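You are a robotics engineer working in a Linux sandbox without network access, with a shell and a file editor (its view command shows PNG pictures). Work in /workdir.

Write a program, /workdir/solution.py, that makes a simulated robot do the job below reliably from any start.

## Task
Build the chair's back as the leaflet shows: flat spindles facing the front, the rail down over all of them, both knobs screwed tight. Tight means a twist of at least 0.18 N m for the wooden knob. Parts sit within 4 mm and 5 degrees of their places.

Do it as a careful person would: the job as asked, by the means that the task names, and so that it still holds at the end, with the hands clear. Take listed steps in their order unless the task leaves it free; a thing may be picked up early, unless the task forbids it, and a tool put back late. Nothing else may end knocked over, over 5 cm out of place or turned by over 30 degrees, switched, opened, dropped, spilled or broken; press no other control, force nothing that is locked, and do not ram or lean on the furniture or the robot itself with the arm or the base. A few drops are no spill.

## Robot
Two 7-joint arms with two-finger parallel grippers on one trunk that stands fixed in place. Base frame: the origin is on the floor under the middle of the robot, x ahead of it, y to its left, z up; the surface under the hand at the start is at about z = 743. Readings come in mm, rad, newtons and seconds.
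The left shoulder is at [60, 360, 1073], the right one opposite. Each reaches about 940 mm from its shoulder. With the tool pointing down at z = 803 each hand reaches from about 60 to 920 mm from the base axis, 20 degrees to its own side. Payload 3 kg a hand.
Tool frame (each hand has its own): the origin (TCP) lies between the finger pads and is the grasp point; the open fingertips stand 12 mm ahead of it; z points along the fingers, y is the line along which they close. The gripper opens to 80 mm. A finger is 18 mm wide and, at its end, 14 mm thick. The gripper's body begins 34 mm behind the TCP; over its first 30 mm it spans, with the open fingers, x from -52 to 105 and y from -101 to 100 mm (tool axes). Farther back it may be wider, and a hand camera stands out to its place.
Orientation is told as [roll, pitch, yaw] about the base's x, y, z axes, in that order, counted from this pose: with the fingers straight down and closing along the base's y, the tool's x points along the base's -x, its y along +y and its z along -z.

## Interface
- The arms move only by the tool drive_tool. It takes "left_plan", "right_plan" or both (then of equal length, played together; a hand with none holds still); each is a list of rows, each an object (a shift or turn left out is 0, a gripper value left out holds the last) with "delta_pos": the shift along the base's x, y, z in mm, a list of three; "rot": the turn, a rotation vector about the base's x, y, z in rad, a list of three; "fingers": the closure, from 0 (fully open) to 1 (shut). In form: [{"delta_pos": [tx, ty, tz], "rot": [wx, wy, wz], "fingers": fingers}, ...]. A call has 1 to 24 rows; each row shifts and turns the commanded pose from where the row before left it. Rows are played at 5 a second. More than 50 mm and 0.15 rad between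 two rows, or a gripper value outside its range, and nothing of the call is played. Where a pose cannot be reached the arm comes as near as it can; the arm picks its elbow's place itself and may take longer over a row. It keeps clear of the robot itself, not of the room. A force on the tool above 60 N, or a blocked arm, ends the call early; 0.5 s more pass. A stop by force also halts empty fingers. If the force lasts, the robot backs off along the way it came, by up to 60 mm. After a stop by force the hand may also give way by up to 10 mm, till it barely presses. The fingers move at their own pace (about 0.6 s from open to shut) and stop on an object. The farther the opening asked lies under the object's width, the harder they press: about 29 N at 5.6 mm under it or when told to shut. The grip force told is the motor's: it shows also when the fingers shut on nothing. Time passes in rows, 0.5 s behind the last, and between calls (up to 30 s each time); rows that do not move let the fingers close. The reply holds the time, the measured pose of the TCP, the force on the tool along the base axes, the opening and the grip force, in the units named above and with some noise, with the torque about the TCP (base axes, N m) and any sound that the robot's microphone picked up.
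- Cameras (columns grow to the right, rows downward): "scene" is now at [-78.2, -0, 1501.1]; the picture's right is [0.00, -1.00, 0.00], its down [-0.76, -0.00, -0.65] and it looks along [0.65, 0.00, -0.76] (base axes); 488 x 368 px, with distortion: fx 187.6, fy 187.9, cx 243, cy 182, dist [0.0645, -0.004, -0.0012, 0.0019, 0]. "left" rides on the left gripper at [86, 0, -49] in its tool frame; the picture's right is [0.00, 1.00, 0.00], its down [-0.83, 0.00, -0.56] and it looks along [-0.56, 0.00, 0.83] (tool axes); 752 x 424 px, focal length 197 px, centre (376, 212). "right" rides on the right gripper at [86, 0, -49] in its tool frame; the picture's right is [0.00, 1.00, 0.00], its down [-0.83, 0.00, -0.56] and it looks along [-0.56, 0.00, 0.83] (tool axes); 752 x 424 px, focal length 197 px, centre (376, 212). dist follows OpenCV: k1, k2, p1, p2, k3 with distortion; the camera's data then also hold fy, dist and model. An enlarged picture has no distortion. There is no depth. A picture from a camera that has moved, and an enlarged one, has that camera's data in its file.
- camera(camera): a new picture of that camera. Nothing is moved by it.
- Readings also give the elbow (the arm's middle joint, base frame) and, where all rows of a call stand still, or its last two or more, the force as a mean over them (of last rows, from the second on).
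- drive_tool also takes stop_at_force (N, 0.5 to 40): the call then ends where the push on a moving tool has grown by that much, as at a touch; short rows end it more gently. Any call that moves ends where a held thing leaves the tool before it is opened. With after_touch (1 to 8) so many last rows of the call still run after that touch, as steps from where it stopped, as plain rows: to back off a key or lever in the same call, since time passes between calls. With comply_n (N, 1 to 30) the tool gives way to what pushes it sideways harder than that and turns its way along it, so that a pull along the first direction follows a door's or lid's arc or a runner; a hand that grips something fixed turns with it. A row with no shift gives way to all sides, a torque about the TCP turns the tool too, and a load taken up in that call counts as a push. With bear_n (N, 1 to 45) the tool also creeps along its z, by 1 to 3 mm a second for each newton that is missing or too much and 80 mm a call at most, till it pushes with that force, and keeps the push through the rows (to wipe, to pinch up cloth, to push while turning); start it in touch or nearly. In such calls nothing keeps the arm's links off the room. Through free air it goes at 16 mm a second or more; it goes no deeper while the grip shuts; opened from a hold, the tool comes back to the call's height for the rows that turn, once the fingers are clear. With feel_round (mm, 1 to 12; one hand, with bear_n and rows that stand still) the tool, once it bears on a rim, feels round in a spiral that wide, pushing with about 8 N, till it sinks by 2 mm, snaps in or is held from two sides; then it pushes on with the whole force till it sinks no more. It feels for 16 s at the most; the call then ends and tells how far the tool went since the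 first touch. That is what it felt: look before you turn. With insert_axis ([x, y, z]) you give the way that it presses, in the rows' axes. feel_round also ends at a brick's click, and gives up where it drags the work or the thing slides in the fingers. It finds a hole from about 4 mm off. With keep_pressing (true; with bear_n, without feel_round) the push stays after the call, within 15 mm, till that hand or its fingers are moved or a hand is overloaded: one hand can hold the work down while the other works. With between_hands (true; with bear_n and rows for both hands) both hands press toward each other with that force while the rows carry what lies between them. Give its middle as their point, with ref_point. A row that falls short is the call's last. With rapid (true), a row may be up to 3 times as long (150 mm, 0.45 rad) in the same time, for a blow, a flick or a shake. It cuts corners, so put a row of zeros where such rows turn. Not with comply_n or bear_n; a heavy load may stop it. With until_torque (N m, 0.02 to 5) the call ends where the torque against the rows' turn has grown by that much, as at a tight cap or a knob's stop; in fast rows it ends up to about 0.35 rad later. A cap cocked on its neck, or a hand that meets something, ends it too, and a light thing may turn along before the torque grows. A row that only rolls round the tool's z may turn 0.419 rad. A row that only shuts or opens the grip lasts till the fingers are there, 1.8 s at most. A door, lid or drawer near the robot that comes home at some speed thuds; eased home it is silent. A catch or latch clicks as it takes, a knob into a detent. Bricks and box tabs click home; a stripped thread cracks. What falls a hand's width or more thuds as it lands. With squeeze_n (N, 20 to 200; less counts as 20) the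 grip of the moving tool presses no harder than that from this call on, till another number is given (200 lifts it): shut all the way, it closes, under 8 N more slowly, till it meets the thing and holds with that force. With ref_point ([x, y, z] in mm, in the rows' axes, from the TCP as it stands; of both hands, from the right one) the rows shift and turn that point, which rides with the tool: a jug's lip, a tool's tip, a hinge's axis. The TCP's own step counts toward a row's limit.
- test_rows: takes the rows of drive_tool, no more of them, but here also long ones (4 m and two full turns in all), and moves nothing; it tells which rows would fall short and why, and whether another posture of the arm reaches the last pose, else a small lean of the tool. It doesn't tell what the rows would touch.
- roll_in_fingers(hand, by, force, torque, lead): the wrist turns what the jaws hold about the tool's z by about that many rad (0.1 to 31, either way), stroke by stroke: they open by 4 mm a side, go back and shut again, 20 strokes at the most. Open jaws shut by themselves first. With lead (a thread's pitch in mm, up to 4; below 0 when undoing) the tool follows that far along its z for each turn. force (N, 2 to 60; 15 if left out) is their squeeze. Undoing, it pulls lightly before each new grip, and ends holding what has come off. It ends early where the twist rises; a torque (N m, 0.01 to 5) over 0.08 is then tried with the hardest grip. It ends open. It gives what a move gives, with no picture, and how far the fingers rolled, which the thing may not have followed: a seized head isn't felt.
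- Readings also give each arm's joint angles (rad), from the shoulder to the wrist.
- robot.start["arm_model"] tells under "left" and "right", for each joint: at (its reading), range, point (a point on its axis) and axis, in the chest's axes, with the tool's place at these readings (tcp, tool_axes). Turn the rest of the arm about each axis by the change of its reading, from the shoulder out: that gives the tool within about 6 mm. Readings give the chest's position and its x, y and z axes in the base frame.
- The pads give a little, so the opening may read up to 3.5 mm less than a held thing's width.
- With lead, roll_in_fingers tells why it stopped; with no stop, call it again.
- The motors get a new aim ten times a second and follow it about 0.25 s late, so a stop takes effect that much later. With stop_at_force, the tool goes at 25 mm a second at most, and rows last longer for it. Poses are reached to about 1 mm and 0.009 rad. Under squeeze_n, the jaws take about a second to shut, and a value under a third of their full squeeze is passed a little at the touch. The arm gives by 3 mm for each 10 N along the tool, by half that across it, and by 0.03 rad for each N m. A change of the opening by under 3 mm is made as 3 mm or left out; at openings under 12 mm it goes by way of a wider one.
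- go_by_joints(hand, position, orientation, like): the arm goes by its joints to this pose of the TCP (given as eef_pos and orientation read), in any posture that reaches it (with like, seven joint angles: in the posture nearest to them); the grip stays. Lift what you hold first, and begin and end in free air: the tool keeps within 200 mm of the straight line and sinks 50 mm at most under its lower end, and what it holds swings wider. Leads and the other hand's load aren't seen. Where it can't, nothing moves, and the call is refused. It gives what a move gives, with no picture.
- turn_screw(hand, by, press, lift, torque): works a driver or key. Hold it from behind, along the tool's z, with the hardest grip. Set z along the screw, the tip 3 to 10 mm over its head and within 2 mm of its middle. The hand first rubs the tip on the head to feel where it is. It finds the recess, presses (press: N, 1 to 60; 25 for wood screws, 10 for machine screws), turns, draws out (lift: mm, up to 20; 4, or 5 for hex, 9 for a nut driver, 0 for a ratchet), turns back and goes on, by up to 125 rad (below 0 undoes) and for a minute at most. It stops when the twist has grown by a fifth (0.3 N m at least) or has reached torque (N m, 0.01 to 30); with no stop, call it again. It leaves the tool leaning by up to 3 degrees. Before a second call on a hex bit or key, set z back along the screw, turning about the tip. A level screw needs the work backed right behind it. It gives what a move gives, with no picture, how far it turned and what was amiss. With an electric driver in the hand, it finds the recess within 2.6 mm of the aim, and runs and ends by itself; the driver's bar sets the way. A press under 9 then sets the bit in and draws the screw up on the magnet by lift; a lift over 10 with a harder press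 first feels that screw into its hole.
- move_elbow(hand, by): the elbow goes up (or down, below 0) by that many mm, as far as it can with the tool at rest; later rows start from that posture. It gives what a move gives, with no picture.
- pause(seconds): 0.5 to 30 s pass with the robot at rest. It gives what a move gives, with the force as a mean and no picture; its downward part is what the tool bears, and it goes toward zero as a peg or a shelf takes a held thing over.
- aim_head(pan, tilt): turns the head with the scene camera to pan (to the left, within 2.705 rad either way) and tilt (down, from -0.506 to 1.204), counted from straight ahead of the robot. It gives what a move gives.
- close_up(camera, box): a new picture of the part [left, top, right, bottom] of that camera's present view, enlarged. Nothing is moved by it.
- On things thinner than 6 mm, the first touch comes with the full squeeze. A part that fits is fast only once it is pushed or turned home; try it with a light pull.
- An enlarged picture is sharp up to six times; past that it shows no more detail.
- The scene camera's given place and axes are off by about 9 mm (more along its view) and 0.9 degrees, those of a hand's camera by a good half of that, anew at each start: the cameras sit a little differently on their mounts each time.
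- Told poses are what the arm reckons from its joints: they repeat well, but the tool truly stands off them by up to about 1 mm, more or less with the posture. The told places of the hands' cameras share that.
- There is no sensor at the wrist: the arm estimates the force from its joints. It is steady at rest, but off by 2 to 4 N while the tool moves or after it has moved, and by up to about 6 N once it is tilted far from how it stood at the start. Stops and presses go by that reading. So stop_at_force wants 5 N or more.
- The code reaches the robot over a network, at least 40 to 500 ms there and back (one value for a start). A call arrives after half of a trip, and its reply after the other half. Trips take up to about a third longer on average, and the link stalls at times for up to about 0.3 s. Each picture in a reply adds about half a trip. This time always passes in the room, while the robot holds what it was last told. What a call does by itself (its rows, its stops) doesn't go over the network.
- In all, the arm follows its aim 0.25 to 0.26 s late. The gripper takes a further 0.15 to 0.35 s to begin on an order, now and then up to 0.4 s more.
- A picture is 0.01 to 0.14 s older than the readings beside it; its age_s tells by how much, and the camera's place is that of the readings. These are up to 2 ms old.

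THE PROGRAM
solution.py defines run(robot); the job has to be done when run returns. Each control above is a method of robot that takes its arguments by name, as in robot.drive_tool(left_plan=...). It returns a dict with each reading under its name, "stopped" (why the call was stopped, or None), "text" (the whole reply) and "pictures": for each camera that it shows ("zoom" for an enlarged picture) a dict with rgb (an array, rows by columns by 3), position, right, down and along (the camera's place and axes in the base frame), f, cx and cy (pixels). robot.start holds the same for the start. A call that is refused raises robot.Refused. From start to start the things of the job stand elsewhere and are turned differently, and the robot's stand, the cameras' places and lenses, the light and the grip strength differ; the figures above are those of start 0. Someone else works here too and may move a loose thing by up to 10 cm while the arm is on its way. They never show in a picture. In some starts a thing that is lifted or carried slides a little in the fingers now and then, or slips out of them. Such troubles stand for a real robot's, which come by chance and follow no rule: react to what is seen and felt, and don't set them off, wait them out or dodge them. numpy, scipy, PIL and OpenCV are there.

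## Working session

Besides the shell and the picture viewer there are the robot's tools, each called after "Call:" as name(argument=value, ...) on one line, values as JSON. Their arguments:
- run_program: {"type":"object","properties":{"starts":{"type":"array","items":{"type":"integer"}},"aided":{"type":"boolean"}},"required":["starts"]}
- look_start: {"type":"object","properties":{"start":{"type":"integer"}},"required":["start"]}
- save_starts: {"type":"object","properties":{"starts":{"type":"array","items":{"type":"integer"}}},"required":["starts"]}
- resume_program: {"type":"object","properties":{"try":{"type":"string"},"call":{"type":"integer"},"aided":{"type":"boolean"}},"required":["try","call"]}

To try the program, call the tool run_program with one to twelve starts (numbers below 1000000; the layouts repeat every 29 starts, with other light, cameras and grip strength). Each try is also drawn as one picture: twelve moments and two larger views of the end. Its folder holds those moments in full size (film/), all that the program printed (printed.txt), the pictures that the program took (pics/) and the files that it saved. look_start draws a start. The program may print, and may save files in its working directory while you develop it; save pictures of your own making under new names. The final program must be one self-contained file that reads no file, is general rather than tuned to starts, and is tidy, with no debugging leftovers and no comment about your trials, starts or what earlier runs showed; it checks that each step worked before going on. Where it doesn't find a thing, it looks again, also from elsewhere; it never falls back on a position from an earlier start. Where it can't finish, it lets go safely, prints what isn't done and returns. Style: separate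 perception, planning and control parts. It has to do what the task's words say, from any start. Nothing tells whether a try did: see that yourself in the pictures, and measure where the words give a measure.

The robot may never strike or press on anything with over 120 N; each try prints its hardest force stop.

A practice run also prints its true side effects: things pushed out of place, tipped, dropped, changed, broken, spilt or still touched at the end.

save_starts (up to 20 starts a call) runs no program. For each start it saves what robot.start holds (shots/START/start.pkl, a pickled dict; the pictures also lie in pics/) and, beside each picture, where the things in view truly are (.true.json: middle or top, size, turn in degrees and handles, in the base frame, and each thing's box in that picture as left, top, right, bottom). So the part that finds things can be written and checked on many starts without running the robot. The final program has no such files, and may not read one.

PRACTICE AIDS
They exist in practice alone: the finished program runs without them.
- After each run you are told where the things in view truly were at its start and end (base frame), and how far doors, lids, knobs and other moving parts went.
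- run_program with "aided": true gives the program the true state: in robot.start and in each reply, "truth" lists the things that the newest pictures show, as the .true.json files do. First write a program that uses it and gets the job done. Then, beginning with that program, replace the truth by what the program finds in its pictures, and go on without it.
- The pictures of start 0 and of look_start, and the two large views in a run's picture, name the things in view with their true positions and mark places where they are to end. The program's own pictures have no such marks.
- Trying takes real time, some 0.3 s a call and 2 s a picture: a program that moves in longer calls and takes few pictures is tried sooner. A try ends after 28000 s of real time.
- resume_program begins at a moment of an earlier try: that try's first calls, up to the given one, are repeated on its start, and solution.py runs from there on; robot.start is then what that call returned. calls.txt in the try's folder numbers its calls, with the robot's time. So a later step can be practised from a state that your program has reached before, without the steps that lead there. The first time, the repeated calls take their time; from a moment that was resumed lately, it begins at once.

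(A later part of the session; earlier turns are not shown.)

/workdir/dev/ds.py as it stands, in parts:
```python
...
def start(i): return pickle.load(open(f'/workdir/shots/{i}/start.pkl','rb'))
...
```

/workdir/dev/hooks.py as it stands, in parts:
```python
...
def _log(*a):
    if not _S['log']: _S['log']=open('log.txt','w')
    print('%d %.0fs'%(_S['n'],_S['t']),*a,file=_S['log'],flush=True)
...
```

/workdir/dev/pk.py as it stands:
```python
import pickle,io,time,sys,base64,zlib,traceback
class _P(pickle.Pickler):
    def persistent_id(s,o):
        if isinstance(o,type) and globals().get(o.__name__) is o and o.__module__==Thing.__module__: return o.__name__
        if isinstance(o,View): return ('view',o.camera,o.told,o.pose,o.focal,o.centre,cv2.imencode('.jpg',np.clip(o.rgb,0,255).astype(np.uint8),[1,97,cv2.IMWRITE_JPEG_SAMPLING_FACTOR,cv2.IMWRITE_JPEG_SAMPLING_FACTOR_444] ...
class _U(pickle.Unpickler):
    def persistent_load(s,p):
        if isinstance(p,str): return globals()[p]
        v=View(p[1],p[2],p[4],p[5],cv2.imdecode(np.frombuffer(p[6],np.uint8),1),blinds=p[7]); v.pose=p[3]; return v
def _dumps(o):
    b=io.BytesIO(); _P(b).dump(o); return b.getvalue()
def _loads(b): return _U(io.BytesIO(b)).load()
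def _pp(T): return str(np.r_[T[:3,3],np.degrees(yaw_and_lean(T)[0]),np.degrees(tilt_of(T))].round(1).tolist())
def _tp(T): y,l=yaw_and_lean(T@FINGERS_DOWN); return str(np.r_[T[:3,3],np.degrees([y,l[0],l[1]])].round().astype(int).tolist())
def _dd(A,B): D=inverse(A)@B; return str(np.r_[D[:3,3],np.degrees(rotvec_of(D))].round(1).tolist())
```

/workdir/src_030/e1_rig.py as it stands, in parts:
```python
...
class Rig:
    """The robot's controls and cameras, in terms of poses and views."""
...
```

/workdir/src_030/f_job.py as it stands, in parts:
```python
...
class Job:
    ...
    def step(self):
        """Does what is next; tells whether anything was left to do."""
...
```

```bash
cd /workdir && grep -lE " true " runs/*/log.txt | tr '\n' ' '; cat dev/hooks.py; cat dev/ends.py; cat src/e1_rig.py
```

```text
runs/020_start10/log.txt runs/020_start11/log.txt runs/020_start12/log.txt runs/020_start2/log.txt runs/020_start23/log.txt runs/020_start26/log.txt runs/020_start4/log.txt runs/020_start6/log.txt runs/021_start23/log.txt runs/022_start13/log.txt runs/022_start14/log.txt runs/022_start17/log.txt runs/022_start18/log.txt runs/022_start20/log.txt runs/022_start21/log.txt runs/022_start22/log.txt runs/022_start25/log.txt runs/022_start27/log.txt runs/022_start28/log.txt runs/022_start4/log.txt runs/022_start8/log.txt runs/023_start4/log.txt runs/024_start4/log.txt runs/025_start13/log.txt runs/025_start16/log.txt runs/025_start19/log.txt runs/025_start20/log.txt runs/025_start21/log.txt runs/025_start3/log.txt runs/025_start5/log.txt runs/025_start9/log.txt runs/026_start10/log.txt runs/026_start14/log.txt runs/026_start18/log.txt runs/026_start21/log.txt runs/026_start24/log.txt runs/026_start27/log.txt runs/026_start3/log.txt runs/026_start7/log.txt _S=dict(n=0,t=0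,log=None,k=0)
def _log(*a):
    if not _S['log']: _S['log']=open('log.txt','w')
    print('%d %.0fs'%(_S['n'],_S['t']),*a,file=_S['log'],flush=True)
def _wrap(cls,name):
    def deco(f):
        old=getattr(cls,name); setattr(cls,name,lambda self,*a,**k:f(self,lambda:old(self,*a,**k),*a,**k))
    return deco
def _save(tag,o):
    _S['k']+=1; n='%s_%03d_%d.pk'%(tag,_S['n'],_S['k']); open(n,'wb').write(_dumps(o)); return n
@_wrap(Rig,'call')
def _(self,go,control,**k):
    _S['n']+=1; q0={h:a.joints for h,a in self.arms.items()}; r=go(); _S['t']=r.get('clock',_S['t']); _S['r']=r
    if r.get('truth'):
        T=' '.join('%s%d,%d:%s'%(x['name'][0],x['centre'][0],x['centre'][1],x['yaw']) for x in r['truth'] if x['name'] in('chair seat','flat spindle') or (x['name']=='wooden knob' and x['centre'][2]>900)).split()
        new=[x for x in T if x not in _S.setdefault('T',set())]; _S['T']|=set(T)
        if new: _log('      true',*new)
    if control=='go_by_joints': _log('     J',k['hand'][0],'j3 %.1f>%.1f'%(q0[k['hand']][2],self.arms[k['hand']].joints[2]),'z%.0f'%k['position'][2],(self.arms[k['hand']].position-k['position']).round(1).tolist(),r['stopped'] or '','LEANT' if 'leant' in r['text'] else '')
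    elif control!='close_up' and not (_S.get('q') and not r['stopped'] and 'heard' not in r['text']):
        o={x:y for x,y in k.items() if 'plan' not in x}; h=[x for x in HANDS if x+'_plan' in k or k.get('hand')==x]
        ex=[l for l in r['text'].split('\n') if l and not l.startswith(('left_','right_','clock','chest','head','left joints','right joints','stops so far'))]
        if o or r['stopped'] or ex or any(len(k.get(x+'_plan',''))==1 and 'fingers' in k[x+'_plan'][0] for x in h):
            _log('     .',*[x[:4] for x in o],*[('%s%s z%.1f o%s F%s T%s'%(x[0],_tp(self.arms[x].pose),self.arms[x].position[2],r[x+'_opening'],[round(f) for f in r[x+'_wrist_force']],r[x+'_torque'][2])).replace(', ',',') for x in h],' '.join(ex)[:150])
    return r
@_wrap(Rig,'drive')
def _(self,go,paths,*a,**k):
    r=go()
    for arm,P in paths.items():
        if not r and not k and arm.aim is arm.pose: _log('     resync',arm.name[0],_dd(P[-1],arm.pose))
    return r
@_wrap(Eyes,'locate')
def _(self,go,thing,views,*a):
    n=_save('loc',(thing,views,self.world)) if len(views)<3 else 'OV'; P=thing.pose; r=go(); _log('   locate',thing.kind,r,'%.2f/%d'%_S['fit'],_dd(P,thing.pose),n); return r
@_wrap(Eyes,'locate_in_hand')
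def _(self,go,arm,views):
    n=_save('hand',(arm.held,views,self.world,arm.pose)); P=arm.held.pose; r=go(); _log('   inhand',arm.held.kind,r,'%.2f/%d'%_S['fit'],_dd(P,arm.held.pose),len(views),n); return r
@_wrap(Eyes,'take_stock')
def _(self,go,views):
    n=_save('stock',(None,views,self.world)); t=time.process_time(); r=go(); _log('   stock',r,'missing',self.world.missing(),' '.join(t.kind[:2]+t.state[0]+str(t.place if t.place is not None else '') for t in self.world.things),n,'%.0fcpu'%(time.process_time()-t))
    _log('   ',*[t.kind[:2]+_pp(t.pose) for t in self.world.things if t.state=='loose']); return r
@_wrap(Eyes,'calibrate')
def _(self,go,seat,views):
    n=_save('cal',(seat,views,self.world)); r=go(); _log('   calibrate',r,_S.get('cal'),_pp(seat.pose),n); return r
_best,_cal=best,calibrate
def best(f):
    r=_best(f); _S['fit']=(r.match,r.count); return r
def calibrate(seat,s):
    r=_cal(seat,s); _S['cal']=(len(s),round(r[1],2)); return r
@_wrap(Hands,'take')
def _(self,go,arm,thing,grasp): _log('TAKE',arm.name,thing.kind,thing.state,thing.base and thing.base.kind,thing.place,_tp(grasp.tool_to_take(thing)),'at %.0f w %.1f'%(inverse(grasp.grip)[2,3],grasp.width)); return go()
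@_wrap(Hands,'put')
def _(self,go,arm,target):
    t=arm.held; _log('PUT',arm.name,t.kind,target.state,target.place,_tp(arm.grasp.tool_at(target.pose)),'%.1f'%arm.grasp.tool_at(target.pose)[2,3]); r=go(); _log('   ->',t.state,_pp(t.pose)); return r
@_wrap(Hands,'hand_over')
def _(self,go,arm,target): _log('HANDOVER',arm.name,_tp(arm.grasp.tool_at(target.pose)),_tp(target.next_hold.tool_at(target.pose))); return go()
@_wrap(Hands,'drag')
def _(self,go,arm,pose,offset): _log('DRAG',arm.name,_tp(pose),offset.round()); return go()
@_wrap(Planner,'clearing')
def _(self,go,thing):
    r=go()
    if r: _log('CLEAR',thing.kind,*[h[0][0]+str(h[1]) for h in r])
    return r
@_wrap(Hands,'screw')
def _(self,go,knob,p): _log('SCREW',p.arm.name,_tp(p.middle),p.sweep,p.astride); return go()
@_wrap(Hands,'stroke')
def _(self,go,arm,middle,*a,**k): _S['q']=1; r=go(); _S['q']=0; _log('   twist %.2f/%.2f'%r); return r
@_wrap(Eyes,'locate_stud')
def _(self,go,place,views):
    P=self.world.seat.pose; n=_save('stud',(Thing('stud',P@shift(POSTS[place])),views,self.world)); r=go(); _log('   stud',r,'%.2f/%d'%_S['fit'],_dd(P,self.world.seat.pose),n); return r
@_wrap(Eyes,'follow_seat')
def _(self,go,views):
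    P=self.world.seat.pose; r=go(); _log('   follow',r,'%.2f/%d'%_S['fit'],_dd(P,self.world.seat.pose)); return r
@_wrap(Eyes,'is_there')
def _(self,go,thing,views):
    r=go()
    if _S['fit'][0]<0.55: _log('   there',thing.kind,thing.place,r,'%.2f/%d'%_S['fit'])
    return r
@_wrap(Hands,'lower')
def _(self,go,arm,target):
    r=go(); _log('   lower',arm.held.kind,r,_dd(target.pose,arm.held.pose)); return r
@_wrap(Hands,'go')
def _(self,go,goals,*a):
    try: return go()
    except Trouble:
        for arm,g in goals.items(): _log('   go failed',arm.name,_tp(g),'at',_tp(arm.pose),arm.joints.round(2).tolist())
        raise
    finally:
        for arm in goals:
            if abs(arm.joints[2])>1.0: _log('   elbow',arm.name,arm.joints.round(2).tolist(),_S['r'].get(arm.name+'_elbow'))
@_wrap(Job,'step')
def _(self,go):
    r,self.rig.robot=self.rig.robot,None; L=self.rig.lenses; self.rig.lenses={k:{**v,'rgb':0*v['rgb']} for k,v in L.items()}
    open('state_%03d.pk'%_S['n'],'wb').write(zlib.compress(_dumps(self))); self.rig.robot=r
    try: return go()
    except Trouble as t: _log('TROUBLE',t); raise
def run(robot):
    t0=time.time()
    if _STATE:
        _S['n'],job=min(((n,_loads(zlib.decompress(base64.b64decode(b)))) for n,b in _STATE),key=lambda x:sum(np.abs(a.joints-robot.start.get(h+'_joint angles',a.joints)).sum() for h,a in x[1].arms.items())); job.rig.robot=robot; _log('RESUME',list(robot.start)[:4])
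    else: job=Job(robot)
    try: (globals().get('_test') or Job.build)(job); job.wind_up()
    except Exception: _log(traceback.format_exc()); print(traceback.format_exc()[-400:])
    _log('END',' '.join(t.kind[:2]+t.state[0] for t in job.world.things),'real %.0f cpu %.0f'%(time.time()-t0,time.process_time()))
import sys,cv2,numpy as np,glob
ims=[]
for r in sys.argv[1:]:
    im=cv2.imread(sorted(glob.glob('/workdir/runs/%s/film/*s.png'%r))[-1]); h,w=im.shape[:2]; im=cv2.resize(im[h//4:,w//8:-w//8],(400,300),interpolation=cv2.INTER_AREA); cv2.putText(im,r,(5,20),0,.6,(0,255,255),2); ims.append(im)
while len(ims)%4: ims.append(0*ims[0])
cv2.imwrite('/workdir/view/a.png',np.vstack([np.hstack(ims[i:i+4]) for i in range(0,len(ims),4)]))
# ======================================================================================
# Control
# ======================================================================================


class Trouble(Exception):
    """A step did not come out as planned; the job looks again and tries anew."""


class Arm:
    """What is known of one arm: its readings, the pose it was told, and what it holds."""

    def __init__(self, name, start):
        self.name = name
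        chest = shift(start["chest position"])
        chest[:3, :3] = Rotation.from_matrix(np.array(start["chest axes"]).T).as_matrix()
        self.kinematics = Kinematics(start["arm_model"][name], chest)
        self.held, self.grasp = None, None
        self.missed = []
        self.read(start)
        self.aim = self.pose

    def read(self, reply):
        attitude = Rotation.from_euler("xyz", reply[f"{self.name}_orientation"]).as_rotvec()
        self.pose = shift(reply[f"{self.name}_eef_pos"]) @ turn(attitude) @ FINGERS_DOWN
        self.joints = np.array(reply[f"{self.name}_joint angles"], float)
        self.opening = reply[f"{self.name}_opening"]
        self.force = np.array(reply[f"{self.name}_wrist_force"], float)
        self.torque = np.array(reply[f"{self.name}_torque"], float)
        if self.held is not None:
            self.held.pose = self.pose @ self.grip

    def expect(self, aim):
        """Notes the pose that the arm was told, or the measured one if it stays off that with nothing in its way."""
        give = 0.3 * max(0.0, np.linalg.norm(self.force) - 3)
        self.aim = aim if is_near(aim, self.pose, 2.2 + give, 0.018) else self.pose

    def hold(self, thing, grasp):
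        self.held, self.grasp = thing, replace(grasp, cost=0.0)
        thing.pose, thing.state = self.pose @ self.grip, "held"
        thing.base, thing.place, thing.claims = None, None, ()

    @property
    def grip(self):
        return self.grasp.grip

    @property
    def position(self):
        return self.pose[:3, 3]

    @property
    def elbow_lean(self):
        return abs(self.joints[2])

    def boxes(self):
        """Rounded boxes around the forearm, the hand and its camera."""
        balls = [(shift(ball[:3]), np.zeros(3), ball[3]) for ball in self.kinematics.balls(self.joints)]
        return balls + moved_boxes(self.pose, hand_boxes(self.opening) + [CAMERA_BOX])


class Rig:
    """The robot's controls and cameras, in terms of poses and views."""

    MAX_ROWS, MAX_ZOOM = 24, 6.0

    def __init__(self, robot):
        self.robot = robot
        self.arms = {name: Arm(name, robot.start) for name in HANDS}
        self.lenses = robot.start["pictures"]
        self.seats = {name: inverse(self.arms[name].pose) @ told_pose(self.lenses[name]) for name in HANDS}
        self.mounts = {name: np.eye(4) for name in self.lenses}

    def call(self, control, **arguments):
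        try:
            reply = getattr(self.robot, control)(**arguments)
        except self.robot.Refused as refusal:
            raise Trouble(f"{control} was refused: {refusal}") from None
        for arm in self.arms.values():
            if f"{arm.name}_eef_pos" in reply:
                arm.read(reply)
        return reply

    def drive(self, paths, openings=None, **options):
        """Plays a list of tool poses for each arm in `paths`; gives why it stopped, or None."""
        count = max(len(poses) for poses in paths.values())
        for first in range(0, count, self.MAX_ROWS):
            plans, aims = {}, {}
            for arm, poses in paths.items():
                rows, aim = [], arm.aim
                for i in range(first, min(count, first + self.MAX_ROWS)):
                    pose = poses[min(i, len(poses) - 1)]
                    rows.append({"delta_pos": (pose[:3, 3] - aim[:3, 3]).tolist(),
                                 "rot": rotvec_of(pose @ inverse(aim)).tolist()})
                    aim = pose
                if openings and arm in openings:
                    rows[0]["fingers"] = float(np.clip(1 - openings[arm] / 80, 0, 1))
                plans[f"{arm.name}_plan"], aims[arm] = rows, aim
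            stopped = self.call("drive_tool", **plans, **options)["stopped"]
            for arm, aim in aims.items():
                arm.expect(arm.pose if stopped or "bear_n" in options else aim)
            if stopped:
                return stopped
        return None

    def take_posture(self, arm, joints):
        """Brings an arm into another posture, while the tool ends where it is."""
        orientation = Rotation.from_matrix((arm.aim @ FINGERS_DOWN)[:3, :3]).as_euler("xyz")
        with suppress(Trouble):
            self.call("go_by_joints", hand=arm.name, position=arm.aim[:3, 3].tolist(),
                      orientation=orientation.tolist(), like=joints.tolist())
        arm.expect(arm.aim)

    def camera_at(self, name):
        lens = self.lenses[name]
        told = self.arms[name].pose @ self.seats[name] if name in HANDS else told_pose(lens)
        return View(name, told, lens["f"], (lens["cx"], lens["cy"]), lens["rgb"], self.mounts[name])

    def photograph(self, name, points, margin=10.0, tiles=1):
        """A view of the given points and `margin` mm around them, as sharp as so many pictures allow."""
        camera = self.camera_at(name)
        points = np.reshape(points, (-1, 3))
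        pixels = camera.project(points)
        border = (1.3 * margin * camera.focal / np.maximum(camera.depth(points), 40.0))[:, None]
        return self.photograph_box(name, (pixels - border).min(0), (pixels + border).max(0), tiles)

    def photograph_box(self, name, low, high, tiles):
        size = np.array(self.lenses[name]["rgb"].shape[1::-1], float)
        low = np.clip(low, 0, size - 1)
        high = np.clip(high, low + 1, size)

        def zoom_of(grid):
            return max(1.0, min(self.MAX_ZOOM, *(size / ((high - low) / grid + 4))))

        grids = [np.array(g) for g in itertools.product(range(1, tiles + 1), repeat=2) if g[0] * g[1] <= tiles]
        grid = max(grids, key=lambda g: zoom_of(g) * 0.9 ** g.prod())
        tile = np.minimum(np.ceil(size / zoom_of(grid)), size)
        span = np.minimum(np.maximum(high - low, tile), size)
        first = np.clip((low + high - span) / 2, 0, size - span)
        pictures = []
        for index in itertools.product(*map(range, grid)):
            corner = np.floor(first + np.array(index) * (span - tile) / np.maximum(grid - 1, 1))
            part = [int(n) for n in (*corner, *(corner + tile))]
            pictures.append(self.call("close_up", camera=name, box=part)["pictures"]["zoom"])
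        blinds = [part for arm in self.arms.values()
                  for part in (moved_boxes(arm.pose, hand_boxes(arm.opening)) if arm.name == name else arm.boxes())]
        return View(name, told_pose(pictures[-1]), *stitch(pictures), self.mounts[name], blinds)
```

```bash
cd /workdir && cat > dev/fy2.py <<'EOF'
import sys,re,glob,numpy as np
# true yaw of the flats against the seat's, by phase, from aided logs
for d in sorted(glob.glob('/workdir/runs/'+sys.argv[1]+'/log.txt')):
    seat=None; fl={}; out=[]; on=False; s0=None
    def snap(tag):
        if not seat: return
        c=np.array(seat[:2]); a=np.radians(seat[2]); R=np.array([[np.cos(a),np.sin(a)],[-np.sin(a),np.cos(a)]]); ys={}
        for (x,y),(yaw,t) in sorted(fl.items(),key=lambda kv:kv[1][1]):
            l=R@(np.array([x,y])-c)-(0,149.5)
            for k,hx in enumerate((-88,0,88)):
                if abs(l[0]-hx)<8 and abs(l[1]+41*(hx/178)**2)<8: ys[k]=(yaw-seat[2]+90)%180-90
        out.append(tag+'('+','.join('%.0f'%ys[k] if k in ys else '?' for k in range(3))+')')
    for i,l in enumerate(open(d)):
        if ' true ' in l:
            for m in re.finditer(r'([cf])(-?\d+),(-?\d+):(-?[\d.]+)',l):
                if m[1]=='c': seat=(int(m[2]),int(m[3]),float(m[4]))
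                else: fl[(int(m[2]),int(m[3]))]=(float(m[4]),i)
        elif re.search(r'PUT \w+ rail fitted',l): snap('R')
        elif re.search(r'PUT \w+ knob fitted',l): snap('K')
        elif 'SCREW' in l: snap('S')
        elif ' END ' in l: snap('E')
    if len(out)>1: print(d.split('/')[-2].replace('_start','_'),*out)
EOF
python3 dev/fy2.py '02*'
```

```text
020_10 R(-1,1,-1) K(-1,1,-1) S(-1,1,-1) K(-1,1,-1) S(-1,1,-1) E(-1,1,-1)
020_11 R(4,1,0) K(4,1,0) S(4,1,1) K(4,1,0) S(4,1,0) E(4,1,0)
020_12 R(0,1,-2) R(0,-3,-2) K(0,-3,-2) S(1,-2,-1) K(1,-2,-1) S(1,-2,-1) E(2,-2,-1)
020_2 R(1,2,-2) K(1,2,-2) S(1,2,-2) K(1,2,-2) S(1,2,-2) E(1,2,-2)
020_23 R(1,2,0) K(1,2,0) S(1,2,0) K(3,-1,7) S(3,-1,7) E(3,-1,7)
020_26 R(0,0,-2) K(0,0,-2) S(0,0,-2) K(0,0,-2) S(0,0,-2) E(1,1,-1)
020_4 R(2,2,2) K(2,2,2) S(2,2,2) K(1,1,1) S(1,1,1) E(1,1,1)
020_6 R(1,0,-2) K(1,0,-2) S(1,1,-2) K(1,1,-2) S(1,1,-2) E(1,1,-2)
022_13 R(1,1,1) K(1,1,1) S(1,1,1) K(1,1,1) S(1,1,1) E(1,1,1)
022_14 R(0,0,0) K(0,0,0) S(0,0,0) K(0,0,0) S(0,0,0) E(0,0,0)
022_17 R(1,0,0) K(1,0,0) S(1,0,0) K(1,0,0) S(1,0,0) E(0,0,0)
022_18 R(1,1,0) K(1,1,0) S(1,1,0) K(0,0,-1) S(0,0,-1) E(1,1,0)
022_20 R(1,0,-1) K(1,0,-1) S(1,0,-1) K(1,1,-1) S(1,1,-1) E(1,1,-1)
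022_21 R(0,0,-1) K(0,0,-1) S(0,0,-1) K(1,0,0) S(1,0,0) E(0,0,-1)
022_22 R(1,1,1) K(1,1,1) S(1,1,1) K(0,1,1) S(0,1,1) E(1,1,0)
022_25 R(1,0,-1) K(1,0,-1) S(1,0,-1) K(1,0,-1) S(1,0,-1) E(1,0,-1)
022_27 R(1,0,0) K(1,0,0) S(1,0,0) K(0,-1,0) S(0,-1,0) E(1,0,0)
022_28 R(1,-1,1) K(1,-1,1) S(1,-1,1) K(1,-2,0) S(1,-2,0) E(2,-1,1)
022_4 R(2,1,0) K(2,1,0) S(2,1,0) K(2,1,0) S(2,1,0) E(2,1,-1)
022_8 R(0,0,0) K(0,0,0) S(0,0,0) K(1,0,0) K(1,0,0) S(1,0,0) E(0,0,0)
024_4 K(2,1,0) S(2,1,0) E(2,1,0)
025_13 R(1,1,1) R(1,1,1) R(1,1,1) R(1,1,1) R(1,1,1) R(0,1,0) E(1,1,1)
025_16 R(0,0,-1) R(0,0,-1) K(0,0,-1) K(0,0,-1) K(0,0,-1) S(0,0,-1) E(0,0,-1)
025_19 R(1,0,-1) R(1,-1,-2) K(1,-1,-2) K(1,-1,-2) K(1,-1,-2) S(1,-1,-2) E(1,-1,-2)
025_20 R(0,0,-1) E(0,0,-1)
025_21 R(1,0,-1) E(1,0,0)
025_3 R(0,1,0) E(0,1,0)
025_5 R(0,0,-1) R(0,0,-1) K(0,0,-1) K(0,0,-1) K(0,0,-1) S(0,0,-1) E(0,0,-1)
025_9 R(0,-1,-2) E(3,-11,-10)
```

```bash
cd /workdir && ls runs/030_start314/pics | wc -l; ls runs/030_start314/pics | tail -8; sed -n 424,436p runs/030_start314/calls.txt | cut -c1-220; ls runs/030_start314/film; for r in runs/030_*; do echo -n "$r "; grep -E " se\[" $r/log.txt | tail -3 | sed -E 's/.* se(\[[^]]*\]).*/\1/; s/, /,/g' | tr '\n' ' '; echo; done
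```

```text
498
603_zoom.json
603_zoom.png
604_zoom.json
604_zoom.png
605_zoom.json
605_zoom.png
606_zoom.json
606_zoom.png
424 714.2 s drive_tool
425 715.9 s drive_tool
426 721.4 s drive_tool
427 726.8 s drive_tool
428 731.8 s drive_tool
429 732.8 s drive_tool
430 734.4 s drive_tool
431 736.1 s drive_tool
432 737.8 s drive_tool
433 739.2 s drive_tool
434 740.2 s drive_tool
435 740.3 s close_up
436 740.4 s close_up
00_0s.png
01_25s.png
02_74s.png
03_158s.png
04_236s.png
05_301s.png
06_353s.png
07_442s.png
08_546s.png
09_679s.png
10_795s.png
11_955s.png
runs/030_start291 [766.5,-77.4,778.3,-94.8,0.0] [765.5,-74.7,778.5,-94.8,0.0] [765.3,-75.9,778.5,-95.0,0.0] 
runs/030_start292 [437.1,83.0,767.4,-4.4,0.0] [437.8,82.9,767.4,-4.4,0.0] [437.8,83.7,767.3,-4.8,0.0] 
runs/030_start293 [458.9,165.1,778.2,6.2,0.0] [458.3,165.6,778.0,6.3,0.0] [457.8,165.6,778.2,6.3,0.0] 
runs/030_start295 [644.4,16.7,781.2,-7.9,0.0] [643.9,17.2,781.2,-7.9,0.0] [644.5,17.2,781.4,-8.2,0.0] 
runs/030_start297 [751.1,51.1,771.7,-82.5,0.0] [751.0,52.4,771.6,-82.6,0.0] [750.9,51.6,771.7,-82.7,0.0] 
runs/030_start299 [474.1,7.7,769.5,171.9,0.0] [473.6,8.0,769.6,171.7,0.0] [473.5,8.4,770.0,171.9,0.0] 
runs/030_start302 [297.9,-38.0,776.8,89.6,0.0] [297.0,-36.8,776.5,89.7,0.0] [296.2,-38.0,776.7,89.7,0.0] 
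runs/030_start305 [753.2,-98.1,779.9,-93.3,0.0] [753.1,-97.0,779.9,-93.1,0.0] [751.6,-96.9,779.9,-93.7,0.0] 
runs/030_start309 [701.2,-182.9,783.1,173.4,0.0] [701.9,-183.2,783.5,173.5,0.0] [699.7,-181.4,783.2,172.7,0.0] 
runs/030_start313 [384.9,-144.3,782.9,93.4,0.0] [385.2,-143.6,783.0,93.2,0.0] [384.3,-143.9,783.0,93.1,0.0] 
runs/030_start314 [614.6,-334.4,773.5,176.6,0.0] [613.3,-334.6,773.5,176.6,0.0] [612.6,-334.8,773.5,176.5,0.0] 
runs/030_start316 [579.1,-220.7,773.8,173.5,0.0] [579.2,-221.1,773.9,173.6,0.0] [578.5,-221.7,773.6,173.4,0.0] 
```

```bash
cd /workdir && cat src/d4_plan.py
```

```text
@dataclass
class Grasp:
    """The pose of a thing in the tool's frame, its width there, and the opening to come and go with.
    `nudge` is how the thing moves, in its own frame, as the fingers shut on it."""
    grip: np.ndarray
    width: float
    opening: float
    cost: float
    nudge: np.ndarray

    @classmethod
    def of(cls, thing, tool, room, cost, nudge=np.eye(4)):
        grip = inverse(tool) @ thing.pose
        width = width_between_pads(thing.kind, grip)
        return cls(grip, width, width + room, cost, nudge)

    def tool_at(self, pose):
        return pose @ inverse(self.grip)

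    def tool_to_take(self, thing):
        return self.tool_at(thing.pose @ self.nudge)


def rail_grasps(rail):
    """Grasps across the rail near its middle, from the face that is up; from a side, with room for the other hand."""
    quarters = round(np.arctan2(-rail.pose[2, 1], rail.pose[2, 2]) / (np.pi / 2))
    aside, outward = (55, 0) if quarters % 2 else (35, 5)
    grasps = []
    for along, flip, pitch in itertools.product((0, aside, -aside), (0, np.pi), 0.15 * np.arange(-3, 4)):
        face = upright(back_curve(along) + RAIL_HEIGHT / 2 * EZ, back_heading(along)) @ turn(quarters * np.pi / 2 * EX)
        tool = face @ tool_pose(outward * EZ, flip, pitch)
        grasps.append(Grasp.of(rail, rail.pose @ tool, 24, 3 * abs(pitch) + abs(along) / 8))
    return grasps


def upright_grasps(thing):
    """Grasps on a knob, or on a spindle's tenon. A paddle's yaw shows best from a little off its edge."""
    centre = carry(thing.pose, (KNOB_GRIP if thing.kind == "knob" else 177) * EZ)
    return [Grasp.of(thing, tool_pose(centre, bearing(thing.pose[:3, 0]) + spin, pitch), 21,
                     2.5 * abs(pitch) + (thing.kind == "flat") * (0.1 * np.cos(spin) ** 40 + 1.2 * np.sin(spin) ** 8))
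            for spin in World.SPINS for pitch in (0, 0.28, -0.28, 0.55, -0.55)]


def lying_grasps(thing, ground):
    """Grasps across a knob or a spindle that lies, at several spots along it, with the fingertips on the ground.

    For tight spots, some are a little off to one side, or at a slant near an end."""
    spots = {"knob": [(16, 0)], "round": [(58, 0), (20, 0.7), (115, 0), (145, 0.3), (168, 0.7)],
             "flat": [(48, 0), (20, 0.7), (63, 0.3), (78, 0.8), (112, 0.8), (145, 1.2), (168, 0.5)]}[thing.kind]
    spins, back = (World.SPINS[::2], 4.0) if thing.kind == "knob" else ((0, np.pi), 0.0)
    tips, grasps = ball_grid([-7, 7], [-8, 8], [12], 0), []
    for (along, cost), spin, pitch in itertools.product(spots, spins, 0.155 * np.arange(-6, 7)):
        centre = carry(thing.pose, along * EZ)
        tool = tool_pose(centre, bearing(thing.pose[:3, 2]) + spin, pitch) @ shift(-back * EZ)
        tool = raised(tool, max(0.0, -0.5 - ground.clearance(moved_balls(tool, tips))))
        cost += 1.5 * abs(pitch) + 2 * abs(np.sin(2 * spin))
        grasps.append(Grasp.of(thing, tool, 12, cost))
        nudges = [(shift(3.5 * side * tool[:3, 1]), 12) for side in (1, -1)]
        nudges += [(upright(centre, 0.7 * side) @ shift(-centre), 28) for side in (1, -1) if along in (20, 168)]
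        for nudge, room in nudges:
            way = np.linspace(*(moved_balls(pose, thing.shape.balls) for pose in (thing.pose, nudge @ thing.pose)), 5)
            if ground.clearance(np.vstack(way[1:]) + (0, 0, 8, 0)) > -3:
                grasps.append(Grasp.of(thing, tool, room, cost + 1.5, inverse(thing.pose) @ nudge @ thing.pose))
    return grasps


def grasps_of(thing, ground=None):
    """The ways to take a thing from above as it now stands or lies."""
    if thing.kind == "rail":
        grasps = rail_grasps(thing)
    else:
        grasps = upright_grasps(thing) if thing.pose[2, 2] > 0.9 else lying_grasps(thing, ground)
    body = Obstacles(thing.shape.boxes, -np.inf)
    return [grasp for grasp in grasps if body.clearance(moved_balls(inverse(grasp.grip), PALM_BALLS)) > 3]


def width_between_pads(kind, grip):
    """How far the fingers stay apart when they shut on a thing that has this pose in the tool's frame."""
    if kind in ("rail", "knob"):
        return 30.0 if kind == "knob" else float(np.abs(grip[1, 1:3]) @ (RAIL_WIDTH, RAIL_HEIGHT))
    along = inverse(grip)[2, 3] + np.array([-7, 0, 7])
    across = abs(grip[1, 0]) > 0.7
    profile = ROUND_PROFILE if kind == "round" else [(60, 5.8), (126, 16.2 if across else 5.3), (154, 5.8), (155, 4.5)]
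    return 2 * float(np.interp(along, *np.array(profile).T).max())


def rise_over(thing):
    """How far above its grasp the hand waits to look at a thing."""
    if thing.state != "loose":
        return 50.0
    return {"rail": 170.0, "knob": 65.0}.get(thing.kind, 120.0)


def calibration_poses(centre):
    """Pairs of poses from which the hands' cameras see a point with their tools turned in different ways."""
    def pose(side, yaw, pitch, roll, height, back):
        y = centre[1] + 200 * side
        position = np.array([np.clip(centre[0] - back, 360, 600 if side * y > 20 else 480), y, height])
        heading = -side * min(-side * bearing(centre - position), 1.6)
        return tool_pose(position, heading + side * yaw, pitch, side * roll)

    ways = [(0, -0.25, 0, 1150, 100), (1.0, 0, 0, 1090, 100), (0, 0.5, 0, 1120, 40), (-1.2, 0, 0, 1090, 0),
            (-0.4, 0.1, 0.5, 1130, 60)]
    return [{name: pose(side, *way) for name, side in SIDE.items()} for way in ways]


@dataclass
class Transfer:
    """A plan to take a thing and bring it somewhere with one hand."""
    arm: object
    thing: Thing
    grasp: Grasp
    target: Target
    cost: float


@dataclass
class Screwing:
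    """A plan to turn a knob in strokes from `sweep` on one side of the tool's middle pose to as far on the other.
    `astride` is the angle within the stroke, if any, at which the fingers can reach down on both sides of the rail."""
    arm: object
    middle: np.ndarray
    sweep: float
    astride: float
    cost: float


@dataclass
class Dragging:
    """A plan to take the seat by a post, with the tool at `pose`, and to move that post by `offset`."""
    arm: object
    pose: np.ndarray
    offset: np.ndarray
    cost: float


def cost_of(plan):
    return plan.cost if plan else np.inf


def cheapest(plans):
    return min((plan for plan in plans if cost_of(plan) < np.inf), key=cost_of, default=None)


class Planner:
    """Chooses hands, grasps, places and paths for the world as it stands."""

    MAST = box((-200, -70, 0), (-40, 70, 1560), 30)
    MEETING_POINT = np.array([480.0, 0.0, 1110.0])

    def __init__(self, world, arms):
        self.world, self.arms = world, arms
        self.fixed = [self.MAST] + [rod(85, -330, 90, arm.kinematics.shoulder) for arm in arms.values()]
        self.routers, self.efforts, self.sequels = {}, {}, {}

    def obstacles(self, without):
        return Obstacles(self.world.boxes([without]) + self.fixed, self.world.table)

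    def router(self, arm, opening, without):
        key = (arm.name, round(opening), id(without))
        if key not in self.routers:
            self.routers[key] = Router(arm.kinematics, self.obstacles(without), opening)
        return self.routers[key]

    def pilot(self, arm, opening=0.0, alone=True):
        """A router for an arm with its load, past the things and, if it moves alone, past the other arm."""
        boxes = self.world.boxes([arm.held]) + self.fixed + alone * self.arms[OTHER[arm.name]].boxes()
        load = moved_balls(arm.grip, arm.held.shape.balls) if arm.held else None
        return Router(arm.kinematics, Obstacles(boxes, self.world.table), max(opening, arm.opening), load)

    def route(self, arm, goal, opening, alone=True):
        """Poses for rows that take an arm to a goal, well clear of everything if that can be."""
        router = self.pilot(arm, opening, alone)
        return next(filter(None, (router.route(arm.aim, arm.joints, goal, margin) for margin in (16, 6, 1.5))), None)

    def crowding(self, arm, router, pose, state):
        """A quick cost for a tool pose: how close things are, how far the hand is twisted, and past failures."""
        key = (id(router), state, *np.rint(pose[:3] * (50, 50, 50, 0.5)).ravel())
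        if key not in self.efforts:
            self.efforts[key] = np.inf
            tilt = tilt_of(pose @ FINGERS_DOWN)
            if arm.kinematics.might_reach(pose) and tilt < (1.22 if state == "held" else 1.0):
                gap = min(router.hand_clearance(raised(pose, 12 * (state == "loose") + rise)) for rise in (0, 20, 45))
                behind_the_tips = router.body[router.body[:, 2] < -8]
                gap = min(gap, router.obstacles.clearance(moved_balls(pose, behind_the_tips)))
                twist = wrap(yaw_and_lean(pose @ FINGERS_DOWN)[0] - arm.kinematics.easy_heading(pose[:3, 3]))
                across = max(0.0, -SIDE[arm.name] * pose[1, 3]) / 300
                misses = sum(is_near(pose, missed, 25, 0.3) for missed in arm.missed)
                if gap >= 2:
                    awkward = 0.06 * twist ** 2 + across + 2 * (tilt > 1.0)
                    self.efforts[key] = max(0.0, 11 - gap) / 5 + awkward + 1.5 * misses
        return self.efforts[key]

    def transfers(self, thing, targets, stand_in=None, holds=None):
        """Yields the ways to bring a thing to one of the targets, the best first.

        `targets` is a list, or a function that gives one for an arm and a grasp. `stand_in` is the thing
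        as it would lie later. `holds` are arms, each with a grasp, that may count as holding it already."""
        source = stand_in or thing
        holds = holds or [(arm, arm.grasp) for arm in self.arms.values() if arm.held is source]
        queue, order = [], itertools.count()
        for arm, grasp in holds or itertools.product(self.arms.values(), grasps_of(source, self.obstacles(thing))):
            router = self.router(arm, grasp.opening, thing)
            cost = 0 if holds else self.crowding(arm, router, grasp.tool_to_take(source), source.state)
            heapq.heappush(queue, (cost + grasp.cost, next(order), "reach the thing", arm, grasp, None))
        while queue and queue[0][0] < np.inf:
            cost, _, check, arm, grasp, target = heapq.heappop(queue)
            router = self.router(arm, grasp.opening, thing)
            take = grasp.tool_to_take(source)
            if check == "reach the thing":
                cost += 0 if holds else 2 * router.strain_above(take, rise_over(source))
                heapq.heappush(queue, (cost, next(order), "room at the target", arm, grasp, None))
            elif check == "room at the target":
                for target in targets(arm, grasp) if callable(targets) else targets:
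                    put = grasp.tool_at(target.pose)
                    extra = target.cost + self.crowding(arm, router, put, target.state)
                    extra += 0.1 * (1 - put[:3, 0] @ take[:3, 0])
                    heapq.heappush(queue, (cost + extra, next(order), "reach the target", arm, grasp, target))
            elif check == "reach the target":
                cost += 2 * router.strain_above(grasp.tool_at(target.pose), target.hover)
                heapq.heappush(queue, (cost, next(order), None, arm, grasp, target))
            else:
                yield Transfer(arm, thing, grasp, target, cost)

    def sequels_for(self, thing, taker):
        """For each hold on a spindle's tenon or on the rail's top, the best transfer to where it stays upright."""
        if (id(thing), taker.name) not in self.sequels:
            stopovers = self.world.rests_for if thing.kind == "rail" else self.world.stands_for
            model = Thing(thing.kind, np.eye(4))
            targets = self.world.places_for(thing) + [one for one in stopovers(thing) if one.local[2, 2] > 0.9]
            grasps = [grasp for grasp in grasps_of(model)
                      if thing.kind == "rail" or np.isclose(grasp.grip[1, 0], (0.5, 1.0)).any()]
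            self.sequels[id(thing), taker.name] = list(filter(None, (
                next(self.transfers(thing, targets, holds=[(taker, grasp)]), None) for grasp in grasps)))
        return self.sequels[id(thing), taker.name]

    def meetings(self, thing, giver, grasp):
        """Poses in the air at which the other hand can take over, by its top, a thing that is held otherwise."""
        taker, giving = self.arms[OTHER[giver.name]], inverse(grasp.grip)
        hand = Obstacles(moved_boxes(giving, hand_boxes(grasp.opening) + [CAMERA_BOX]), -np.inf)
        spins, gap = ((0, np.pi), 30) if thing.kind in SPINDLES else ((0,), 17)
        targets = []
        for sequel, spin in itertools.product(self.sequels_for(thing, taker), spins):
            hold = replace(sequel.grasp, grip=sequel.grasp.grip @ turn(spin * EZ))
            router, taking = self.router(taker, hold.opening, thing), inverse(hold.grip)
            facing = giving[:3, 2] @ taking[:3, 2]
            if hand.clearance(moved_balls(taking, router.body)) < gap or not -0.75 < facing < 0.35:
                continue
            across, up = unit(SIDE[taker.name] * (giving - taking)[:3, 2]), -unit((giving + taking)[:3, 2])
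            pair = shift((giving + taking)[:3, 3] / 2)
            pair[:3, :3] = np.c_[np.cross(across, up), across, up]
            for yaw in (0, 0.4, -0.4):
                pose = upright(self.MEETING_POINT, yaw) @ inverse(pair)
                lowest = carry(pose, thing.shape.balls[:, :3])[:, 2].min() - self.world.seat.pose[2, 3]
                pose = raised(pose, max(0.0, STUD_HEIGHT + 30 - lowest))
                cost = sequel.cost + abs(yaw) + self.crowding(taker, router, pose @ taking, "held")
                targets.append(Target(self.world.seat, inverse(self.world.seat.pose) @ pose, "held",
                                      cost=cost + 2 * router.strain(pose @ taking), next_hold=hold))
        return targets

    def direct(self, thing, stand_in=None):
        """The best transfer of a part to its place or, if it is not upright, to where it can be taken from its top."""
        source = stand_in or thing
        grips = [arm.grip for arm in self.arms.values() if arm.held is source]
        if grips[0][2, 2] < -0.75 if grips else source.pose[2, 2] > 0.9:
            targets = self.world.places_for(thing)
        else:
            targets = self.world.perches() if thing.kind == "knob" else partial(self.meetings, thing)
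        return next(self.transfers(thing, targets, stand_in), None)

    def by_way_of(self, thing, targets):
        """The best transfer to one of some stopovers from which the thing can then go on."""
        found, tried = [], set()
        for first in self.transfers(thing, targets):
            if len(found) >= 5 or len(tried) >= 40:
                break
            if id(first.target) not in tried:
                tried.add(id(first.target))
                second = self.direct(thing, Thing(thing.kind, first.target.pose, first.target.state))
                if second:
                    found.append(replace(first, cost=first.cost + second.cost))
        return cheapest(found)

    def next_transfer(self, things):
        """The next transfer toward getting one of some like parts to its place; None if there is none."""
        options = [transfer for transfer in map(self.direct, things) if transfer]
        for thing, stopovers in itertools.product(things, (self.world.stands_for, self.world.rests_for)):
            if not any(transfer.cost < 5 for transfer in options):
                options += filter(None, [self.by_way_of(thing, stopovers(thing))])
        return min(options, key=lambda transfer: transfer.cost - 3 * (transfer.thing.base in (None, self.world.seat)),
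                   default=None)

    def setting_aside(self, thing):
        """A transfer of a thing to a place where it is safe, to a hole if that can be; None if there is none."""
        plans = (self.transfers(thing, spots(thing)) for spots in (self.world.stands_for, self.world.rests_for))
        return next(itertools.chain.from_iterable(plans), None)

    def clearing(self, thing):
        """The holes that a hand needs empty to take a fallen part, if it is worth moving spindles out of them."""
        world, taken = copy(self.world), {other.hole for other in self.world.things}
        world.things = [other for other in world.things if not other.hole]
        planner, rests = Planner(world, self.arms), world.rests_for(thing)
        columns = {(base.kind, place): Obstacles([rod(16, 0, 189, carry(base.pose, foot))], -np.inf)
                   for base in world.things for place, foot in enumerate(SOCKETS.get(base.kind, ()))}
        chosen, least = (), np.inf
        for arm, grasp in itertools.product(self.arms.values(), grasps_of(thing, planner.obstacles(thing))):
            router, pose = planner.router(arm, grasp.opening, thing), grasp.tool_to_take(thing)
            cost = grasp.cost + planner.crowding(arm, router, pose, thing.state)
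            if cost < least and router.strain_above(pose, rise_over(thing)) < np.inf:
                way = np.vstack([moved_balls(raised(pose, rise), router.body) for rise in range(0, 100, 20)]
                                + [arm.kinematics.balls(router.postures(pose)[0])])
                holes = tuple(hole for hole, column in columns.items() if column.clearance(way) < 3)
                cost += 2 * router.strain(pose) + 2 * len(taken.intersection(holes))
                if cost < least and any(self.transfers(thing, rests, holds=[(arm, grasp)])):
                    chosen, least = holes, cost
        return chosen if taken.intersection(chosen) else ()

    def screwing(self, knob):
        """The best way to turn a knob: the more upright the hand, the wider it may sweep. None if neither reaches."""
        centre, seat = carry(knob.pose, KNOB_GRIP * EZ), self.world.seat.pose
        along_rail = bearing(seat[:3, 0]) + back_heading(carry(inverse(seat), centre)[0])
        for pitch, sweep in ((0, 1.9), (0, 1.2), (0.15, 0.9), (0.3, 0.8), (0.5, 0.7), (0.7, 0.55), (0.85, 0.4)):
            options = []
            for arm in self.arms.values():
                router = self.router(arm, 50, knob)
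                heading = bearing(centre - arm.kinematics.shoulder) if pitch else arm.kinematics.easy_heading(centre)
                poses = [tool_pose(centre, heading + share * sweep, pitch) for share in (0, -1, 1, -0.5, 0.5)]
                cost = 3 * pitch + max(self.crowding(arm, router, pose, "loose") for pose in poses)
                if cost < np.inf:
                    cost += 2 * max(router.strain_above(pose, 45) for pose in poses)
                astride = wrap(along_rail - heading, np.pi)
                options.append(Screwing(arm, poses[0], sweep, None if pitch or abs(astride) > sweep else astride, cost))
            if cheapest(options):
                return cheapest(options)
        return None

    def screwing_cost(self):
        """How hard it will be to turn both knobs with the seat where it is."""
        world = copy(self.world)
        rail, *knobs = (Thing(kind, world.seat.pose @ shift(origin)) for kind in ("rail", "knob")
                        for origin in PLACES[kind])
        world.things = [world.seat, rail]
        return sum(cost_of(Planner(world, self.arms).screwing(knob)) for knob in knobs)

    def dragging(self, place, offset):
        """The best way to drag the seat by the tenon of one post; None if neither hand can."""
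        centre = carry(self.world.seat.pose, POSTS[place] + POST_GRIP * EZ)
        options = []
        for arm, pitch, spin in itertools.product(self.arms.values(), (0, 0.3, 0.6), World.SPINS[::2]):
            router, pose = self.router(arm, 40, None), tool_pose(centre, spin, pitch)
            cost = pitch + self.crowding(arm, router, pose, "standing")
            if cost < cost_of(cheapest(options)):
                cost += 2 * max(router.strain_above(end, 50) for end in (pose, shift(offset) @ pose))
                options.append(Dragging(arm, pose, offset, cost))
        return cheapest(options)

    def effort_for(self, thing):
        """How hard it is to get a part on its way, if need be with spindles moved aside first."""
        cost = cost_of(self.direct(thing))
        return 20.0 if cost == np.inf and thing.state == "loose" and self.clearing(thing) else cost

    def making_room(self, things, transfer):
        """A short drag of the seat, if the transfer planned for one of some parts, or the turning of the knobs,
        is out of reach or nearly so without it; otherwise, or if no drag helps, None."""
        chosen, least = None, cost_of(transfer) + self.screwing_cost() - 2
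        if least < 8:
            return None
        offsets = ring(World.SEAT_LEEWAY - 1, 0, 8) + (self.world.seat_home - self.world.seat.middle) * (1, 1, 0)
        for place, offset in itertools.product(range(len(POSTS)), offsets):
            world = self.world.after_dragging(place, offset)
            drag = world and self.dragging(place, offset)
            if drag:
                planner = Planner(world, self.arms)
                cost = drag.cost + planner.screwing_cost()
                if cost < least:
                    cost += min(planner.effort_for(world.things[self.world.things.index(one)]) for one in things)
                if cost < least:
                    chosen, least = drag, cost
        return chosen
```

```bash
cd /workdir && cat dev/mk.py && cat > dev/test_k.py <<'EOF'
def _test(job):
    old=Rig.call
    def call(self,control,**k):
        r=old(self,control,**k)
        if r.get('truth') and control!='close_up':
            _log('  TT',*['%s%s/%s/%s'%(x['name'][0],x['centre'],x['yaw'],x.get('tilt')) for x in r['truth'] if x['name'] in('chair seat','flat spindle','top rail')])
        return r
    Rig.call=call
    job.step()
    job.wind_up=lambda:None
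EOF
```

```text
"""mk.py final | mk.py dev [run call] [testfile]"""
import sys,glob,base64
s=''.join(open(f).read().rstrip('\n')+'\n\n\n' for f in sorted(glob.glob('/workdir/src/*.py'))).rstrip('\n')+'\n'
a=sys.argv[1:]
if a[0]=='dev':
    s+=open('/workdir/dev/pk.py').read()+open('/workdir/dev/hooks.py').read()
    if a[-1].endswith('.py'): s+=open(a.pop()).read()
    if len(a)>1: s+='_STATE=%r\n'%[(int(n),base64.b64encode(open('/workdir/runs/%s/state_%03d.pk'%(r,int(n)),'rb').read())) for r,n in (x.split(':') for x in a[1:])]
    else: s+='_STATE=None\n'
compile(s,'s','exec'); open('/workdir/solution.py','w').write(s); print(len(s.split('\n')),'lines')
```

```bash
cd /workdir && python3 dev/mk.py dev 030_start314:383 dev/test_k.py
```

```text
2604 lines
```

Call:
resume_program(try="030_start314", call=383, aided=true)

```text
start 314: the program ran to its end; ended at 748 s after 57 calls; force stops 0; side effects: none; picture: runs/031_start314/film.png
truly, at the start (base frame, mm): chair seat middle [623.0, -184.0, 854.0], turned 176.0 degrees; round spindle middle [239.0, -398.0, 842.0], turned -99.0 degrees; flat spindle middle [429.0, -427.0, 842.0], turned -123.0 degrees; round spindle middle [287.0, -405.0, 842.0], turned -99.0 degrees; flat spindle middle [476.0, -434.0, 842.0], turned -99.0 degrees; round spindle middle [334.0, -412.0, 842.0], turned -99.0 degrees; flat spindle middle [584.0, -478.0, 743.0], turned -51.0 degrees; round spindle middle [382.0, -420.0, 842.0], turned -99.0 degrees; top rail middle [462.0, 119.0, 755.0], turned -10.0 degrees; wooden knob middle [450.0, 262.0, 751.0], turned -119.0 degrees; wooden knob middle [639.0, 263.0, 751.0], turned -120.0 degrees; spindle block middle [382.0, -420.0, 755.0], turned -9.0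 degrees
truly, at the end (base frame, mm): chair seat middle [623.0, -184.0, 854.0], turned 176.0 degrees; round spindle middle [747.0, -320.0, 842.0], turned -94.0 degrees; flat spindle middle [614.0, -334.0, 842.0], turned 176.0 degrees; round spindle middle [658.0, -334.0, 842.0], turned -109.0 degrees; flat spindle middle [526.0, -319.0, 842.0], turned 177.0 degrees; round spindle middle [570.0, -329.0, 842.0], turned -64.0 degrees; flat spindle middle [702.0, -329.0, 842.0], turned -2.0 degrees; round spindle middle [483.0, -303.0, 842.0], turned -109.0 degrees; top rail middle [615.0, -307.0, 940.0], turned 176.0 degrees; wooden knob middle [438.0, -282.0, 972.0], turned -156.0 degrees; wooden knob middle [639.0, 263.0, 751.0], turned -120.0 degrees; spindle block middle [382.0, -420.0, 755.0], turned -9.0 degrees
A knob is down on the rail and holds a twist of about 0.32 N m.
```

```bash
cd /workdir && grep -E "TT|twist|stopped" runs/031_start314/log.txt | sed -E 's/ +/ /g; s/\.0//g; s/, /,/g' | cut -c1-170 | awk '{k=$0; sub(/^[0-9]+ [0-9]+s/,"",k); if(k!=p) print; if($3=="TT")p=k}'
```

```text
383 0s RESUME ['stopped','text','clock','left_eef_pos']
384 630s TT c[623,-184,854]/176/0 f[614,-334,842]/176/0 f[527,-318,842]/177/0 f[702,-329,842]/-2/0 t[616,-307,940]/176/2
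389 636s TT c[623,-184,854]/176/0 f[614,-334,842]/176/0 f[527,-319,842]/177/0 f[703,-329,842]/-2/0 t[616,-307,940]/176/2
391 640s twist 3.80/01
395 649s twist 3.80/01
397 654s TT c[623,-184,854]/177/0 f[614,-334,842]/176/0 f[527,-319,842]/177/0 f[703,-329,842]/-2/0 t[616,-307,940]/177/2
398 656s TT c[623,-184,854]/176/0 f[614,-334,842]/176/0 f[527,-319,842]/177/0 f[702,-329,842]/-2/0 t[615,-307,940]/176/2
399 658s twist 3.80/-04
401 663s TT c[623,-184,854]/176/0 f[614,-334,842]/176/0 f[527,-319,842]/177/0 f[702,-329,842]/-2/0 t[615,-308,940]/176/2
403 666s twist 3.80/-05
407 676s twist 3.80/06
409 680s TT c[623,-184,854]/176/0 f[614,-334,842]/176/0 f[527,-319,842]/177/0 f[702,-329,842]/-2/0 t[615,-307,940]/176/2
411 684s twist 3.80/-08
413 689s TT c[623,-184,854]/177/0 f[614,-334,842]/176/0 f[527,-319,842]/177/0 f[702,-330,842]/-2/0 t[615,-308,940]/177/2
415 693s twist 3.80/09
417 697s TT c[623,-184,854]/176/0 f[614,-334,842]/176/0 f[527,-319,842]/177/0 f[702,-329,842]/-2/0 t[615,-307,940]/176/2
419 701s twist 3.80/-02
422 708s TT c[623,-184,854]/176/0 f[614,-334,842]/176/0 f[527,-319,842]/177/0 f[702,-329,842]/-2/0 t[615,-307,940]/176/1
423 710s twist 3.80/00
427 728s TT c[623,-184,854]/176/0 f[614,-334,842]/176/0 f[527,-319,842]/177/0 f[702,-329,842]/-2/0 t[615,-307,940]/176/0
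428 734s . rapi unti r[439,-282,978,-38,0,0] z977.7 o29.1 F[-2,-1,-1] T05 stopped in row 18 (right hand): the torque grew by the amount asked; the commanded pose is now t
429 735s twist 3.54/-03
431 739s TT c[623,-184,854]/176/0 f[614,-334,842]/176/0 f[526,-319,842]/177/0 f[702,-329,842]/-2/0 t[615,-307,940]/176/0
433 741s twist 0.16/0.31
437 747s twist 0.16/0.32
```

```bash
cd /workdir && cat > solution.py <<'EOF'
def run(robot):
    for x in robot.start.get("truth", []):
        if x["name"] in ("chair seat", "flat spindle", "top rail"):
            print(x["name"], x["centre"], x["yaw"], x.get("tilt"))
EOF
```

```text
(no output)
```

Call:
resume_program(try="030_start314", call=431, aided=true)

```text
start 314: the program ran to its end; ended at 736 s after 0 calls; force stops 0; side effects: chair knob1 is still touched; picture: runs/032_start314/film.png
truly, at the start (base frame, mm): chair seat middle [623.0, -184.0, 854.0], turned 176.0 degrees; round spindle middle [239.0, -398.0, 842.0], turned -99.0 degrees; flat spindle middle [429.0, -427.0, 842.0], turned -123.0 degrees; round spindle middle [287.0, -405.0, 842.0], turned -99.0 degrees; flat spindle middle [476.0, -434.0, 842.0], turned -99.0 degrees; round spindle middle [334.0, -412.0, 842.0], turned -99.0 degrees; flat spindle middle [584.0, -478.0, 743.0], turned -51.0 degrees; round spindle middle [382.0, -420.0, 842.0], turned -99.0 degrees; top rail middle [462.0, 119.0, 755.0], turned -10.0 degrees; wooden knob middle [450.0, 262.0, 751.0], turned -119.0 degrees; wooden knob middle [639.0, 263.0, 751.0], turned -120.0 degrees; spindle block middle [382.0, -420.0, 755.0], turned -9.0 degrees
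truly, at the end (base frame, mm): chair seat middle [622.0, -184.0, 854.0], turned 176.0 degrees; round spindle middle [746.0, -320.0, 842.0], turned -81.0 degrees; flat spindle middle [613.0, -334.0, 842.0], turned -175.0 degrees; round spindle middle [657.0, -334.0, 842.0], turned -103.0 degrees; flat spindle middle [526.0, -319.0, 842.0], turned 178.0 degrees; round spindle middle [569.0, -329.0, 842.0], turned -75.0 degrees; flat spindle middle [701.0, -330.0, 842.0], turned 4.0 degrees; round spindle middle [483.0, -304.0, 842.0], turned -108.0 degrees; top rail middle [615.0, -307.0, 940.0], turned 176.0 degrees; wooden knob middle [438.0, -282.0, 972.0], turned -149.0 degrees; wooden knob middle [639.0, 263.0, 751.0], turned -120.0 degrees; spindle block middle [382.0, -420.0, 755.0], turned -9.0 degrees
chair seat [622.0, -184.0, 854.0] 176.0 0
flat spindle [613.0, -334.0, 842.0] -175.0 0
flat spindle [526.0, -319.0, 842.0] 178.0 0
flat spindle [701.0, -330.0, 842.0] 4.0 0
top rail [615.0, -307.0, 940.0] 176.0 0
```

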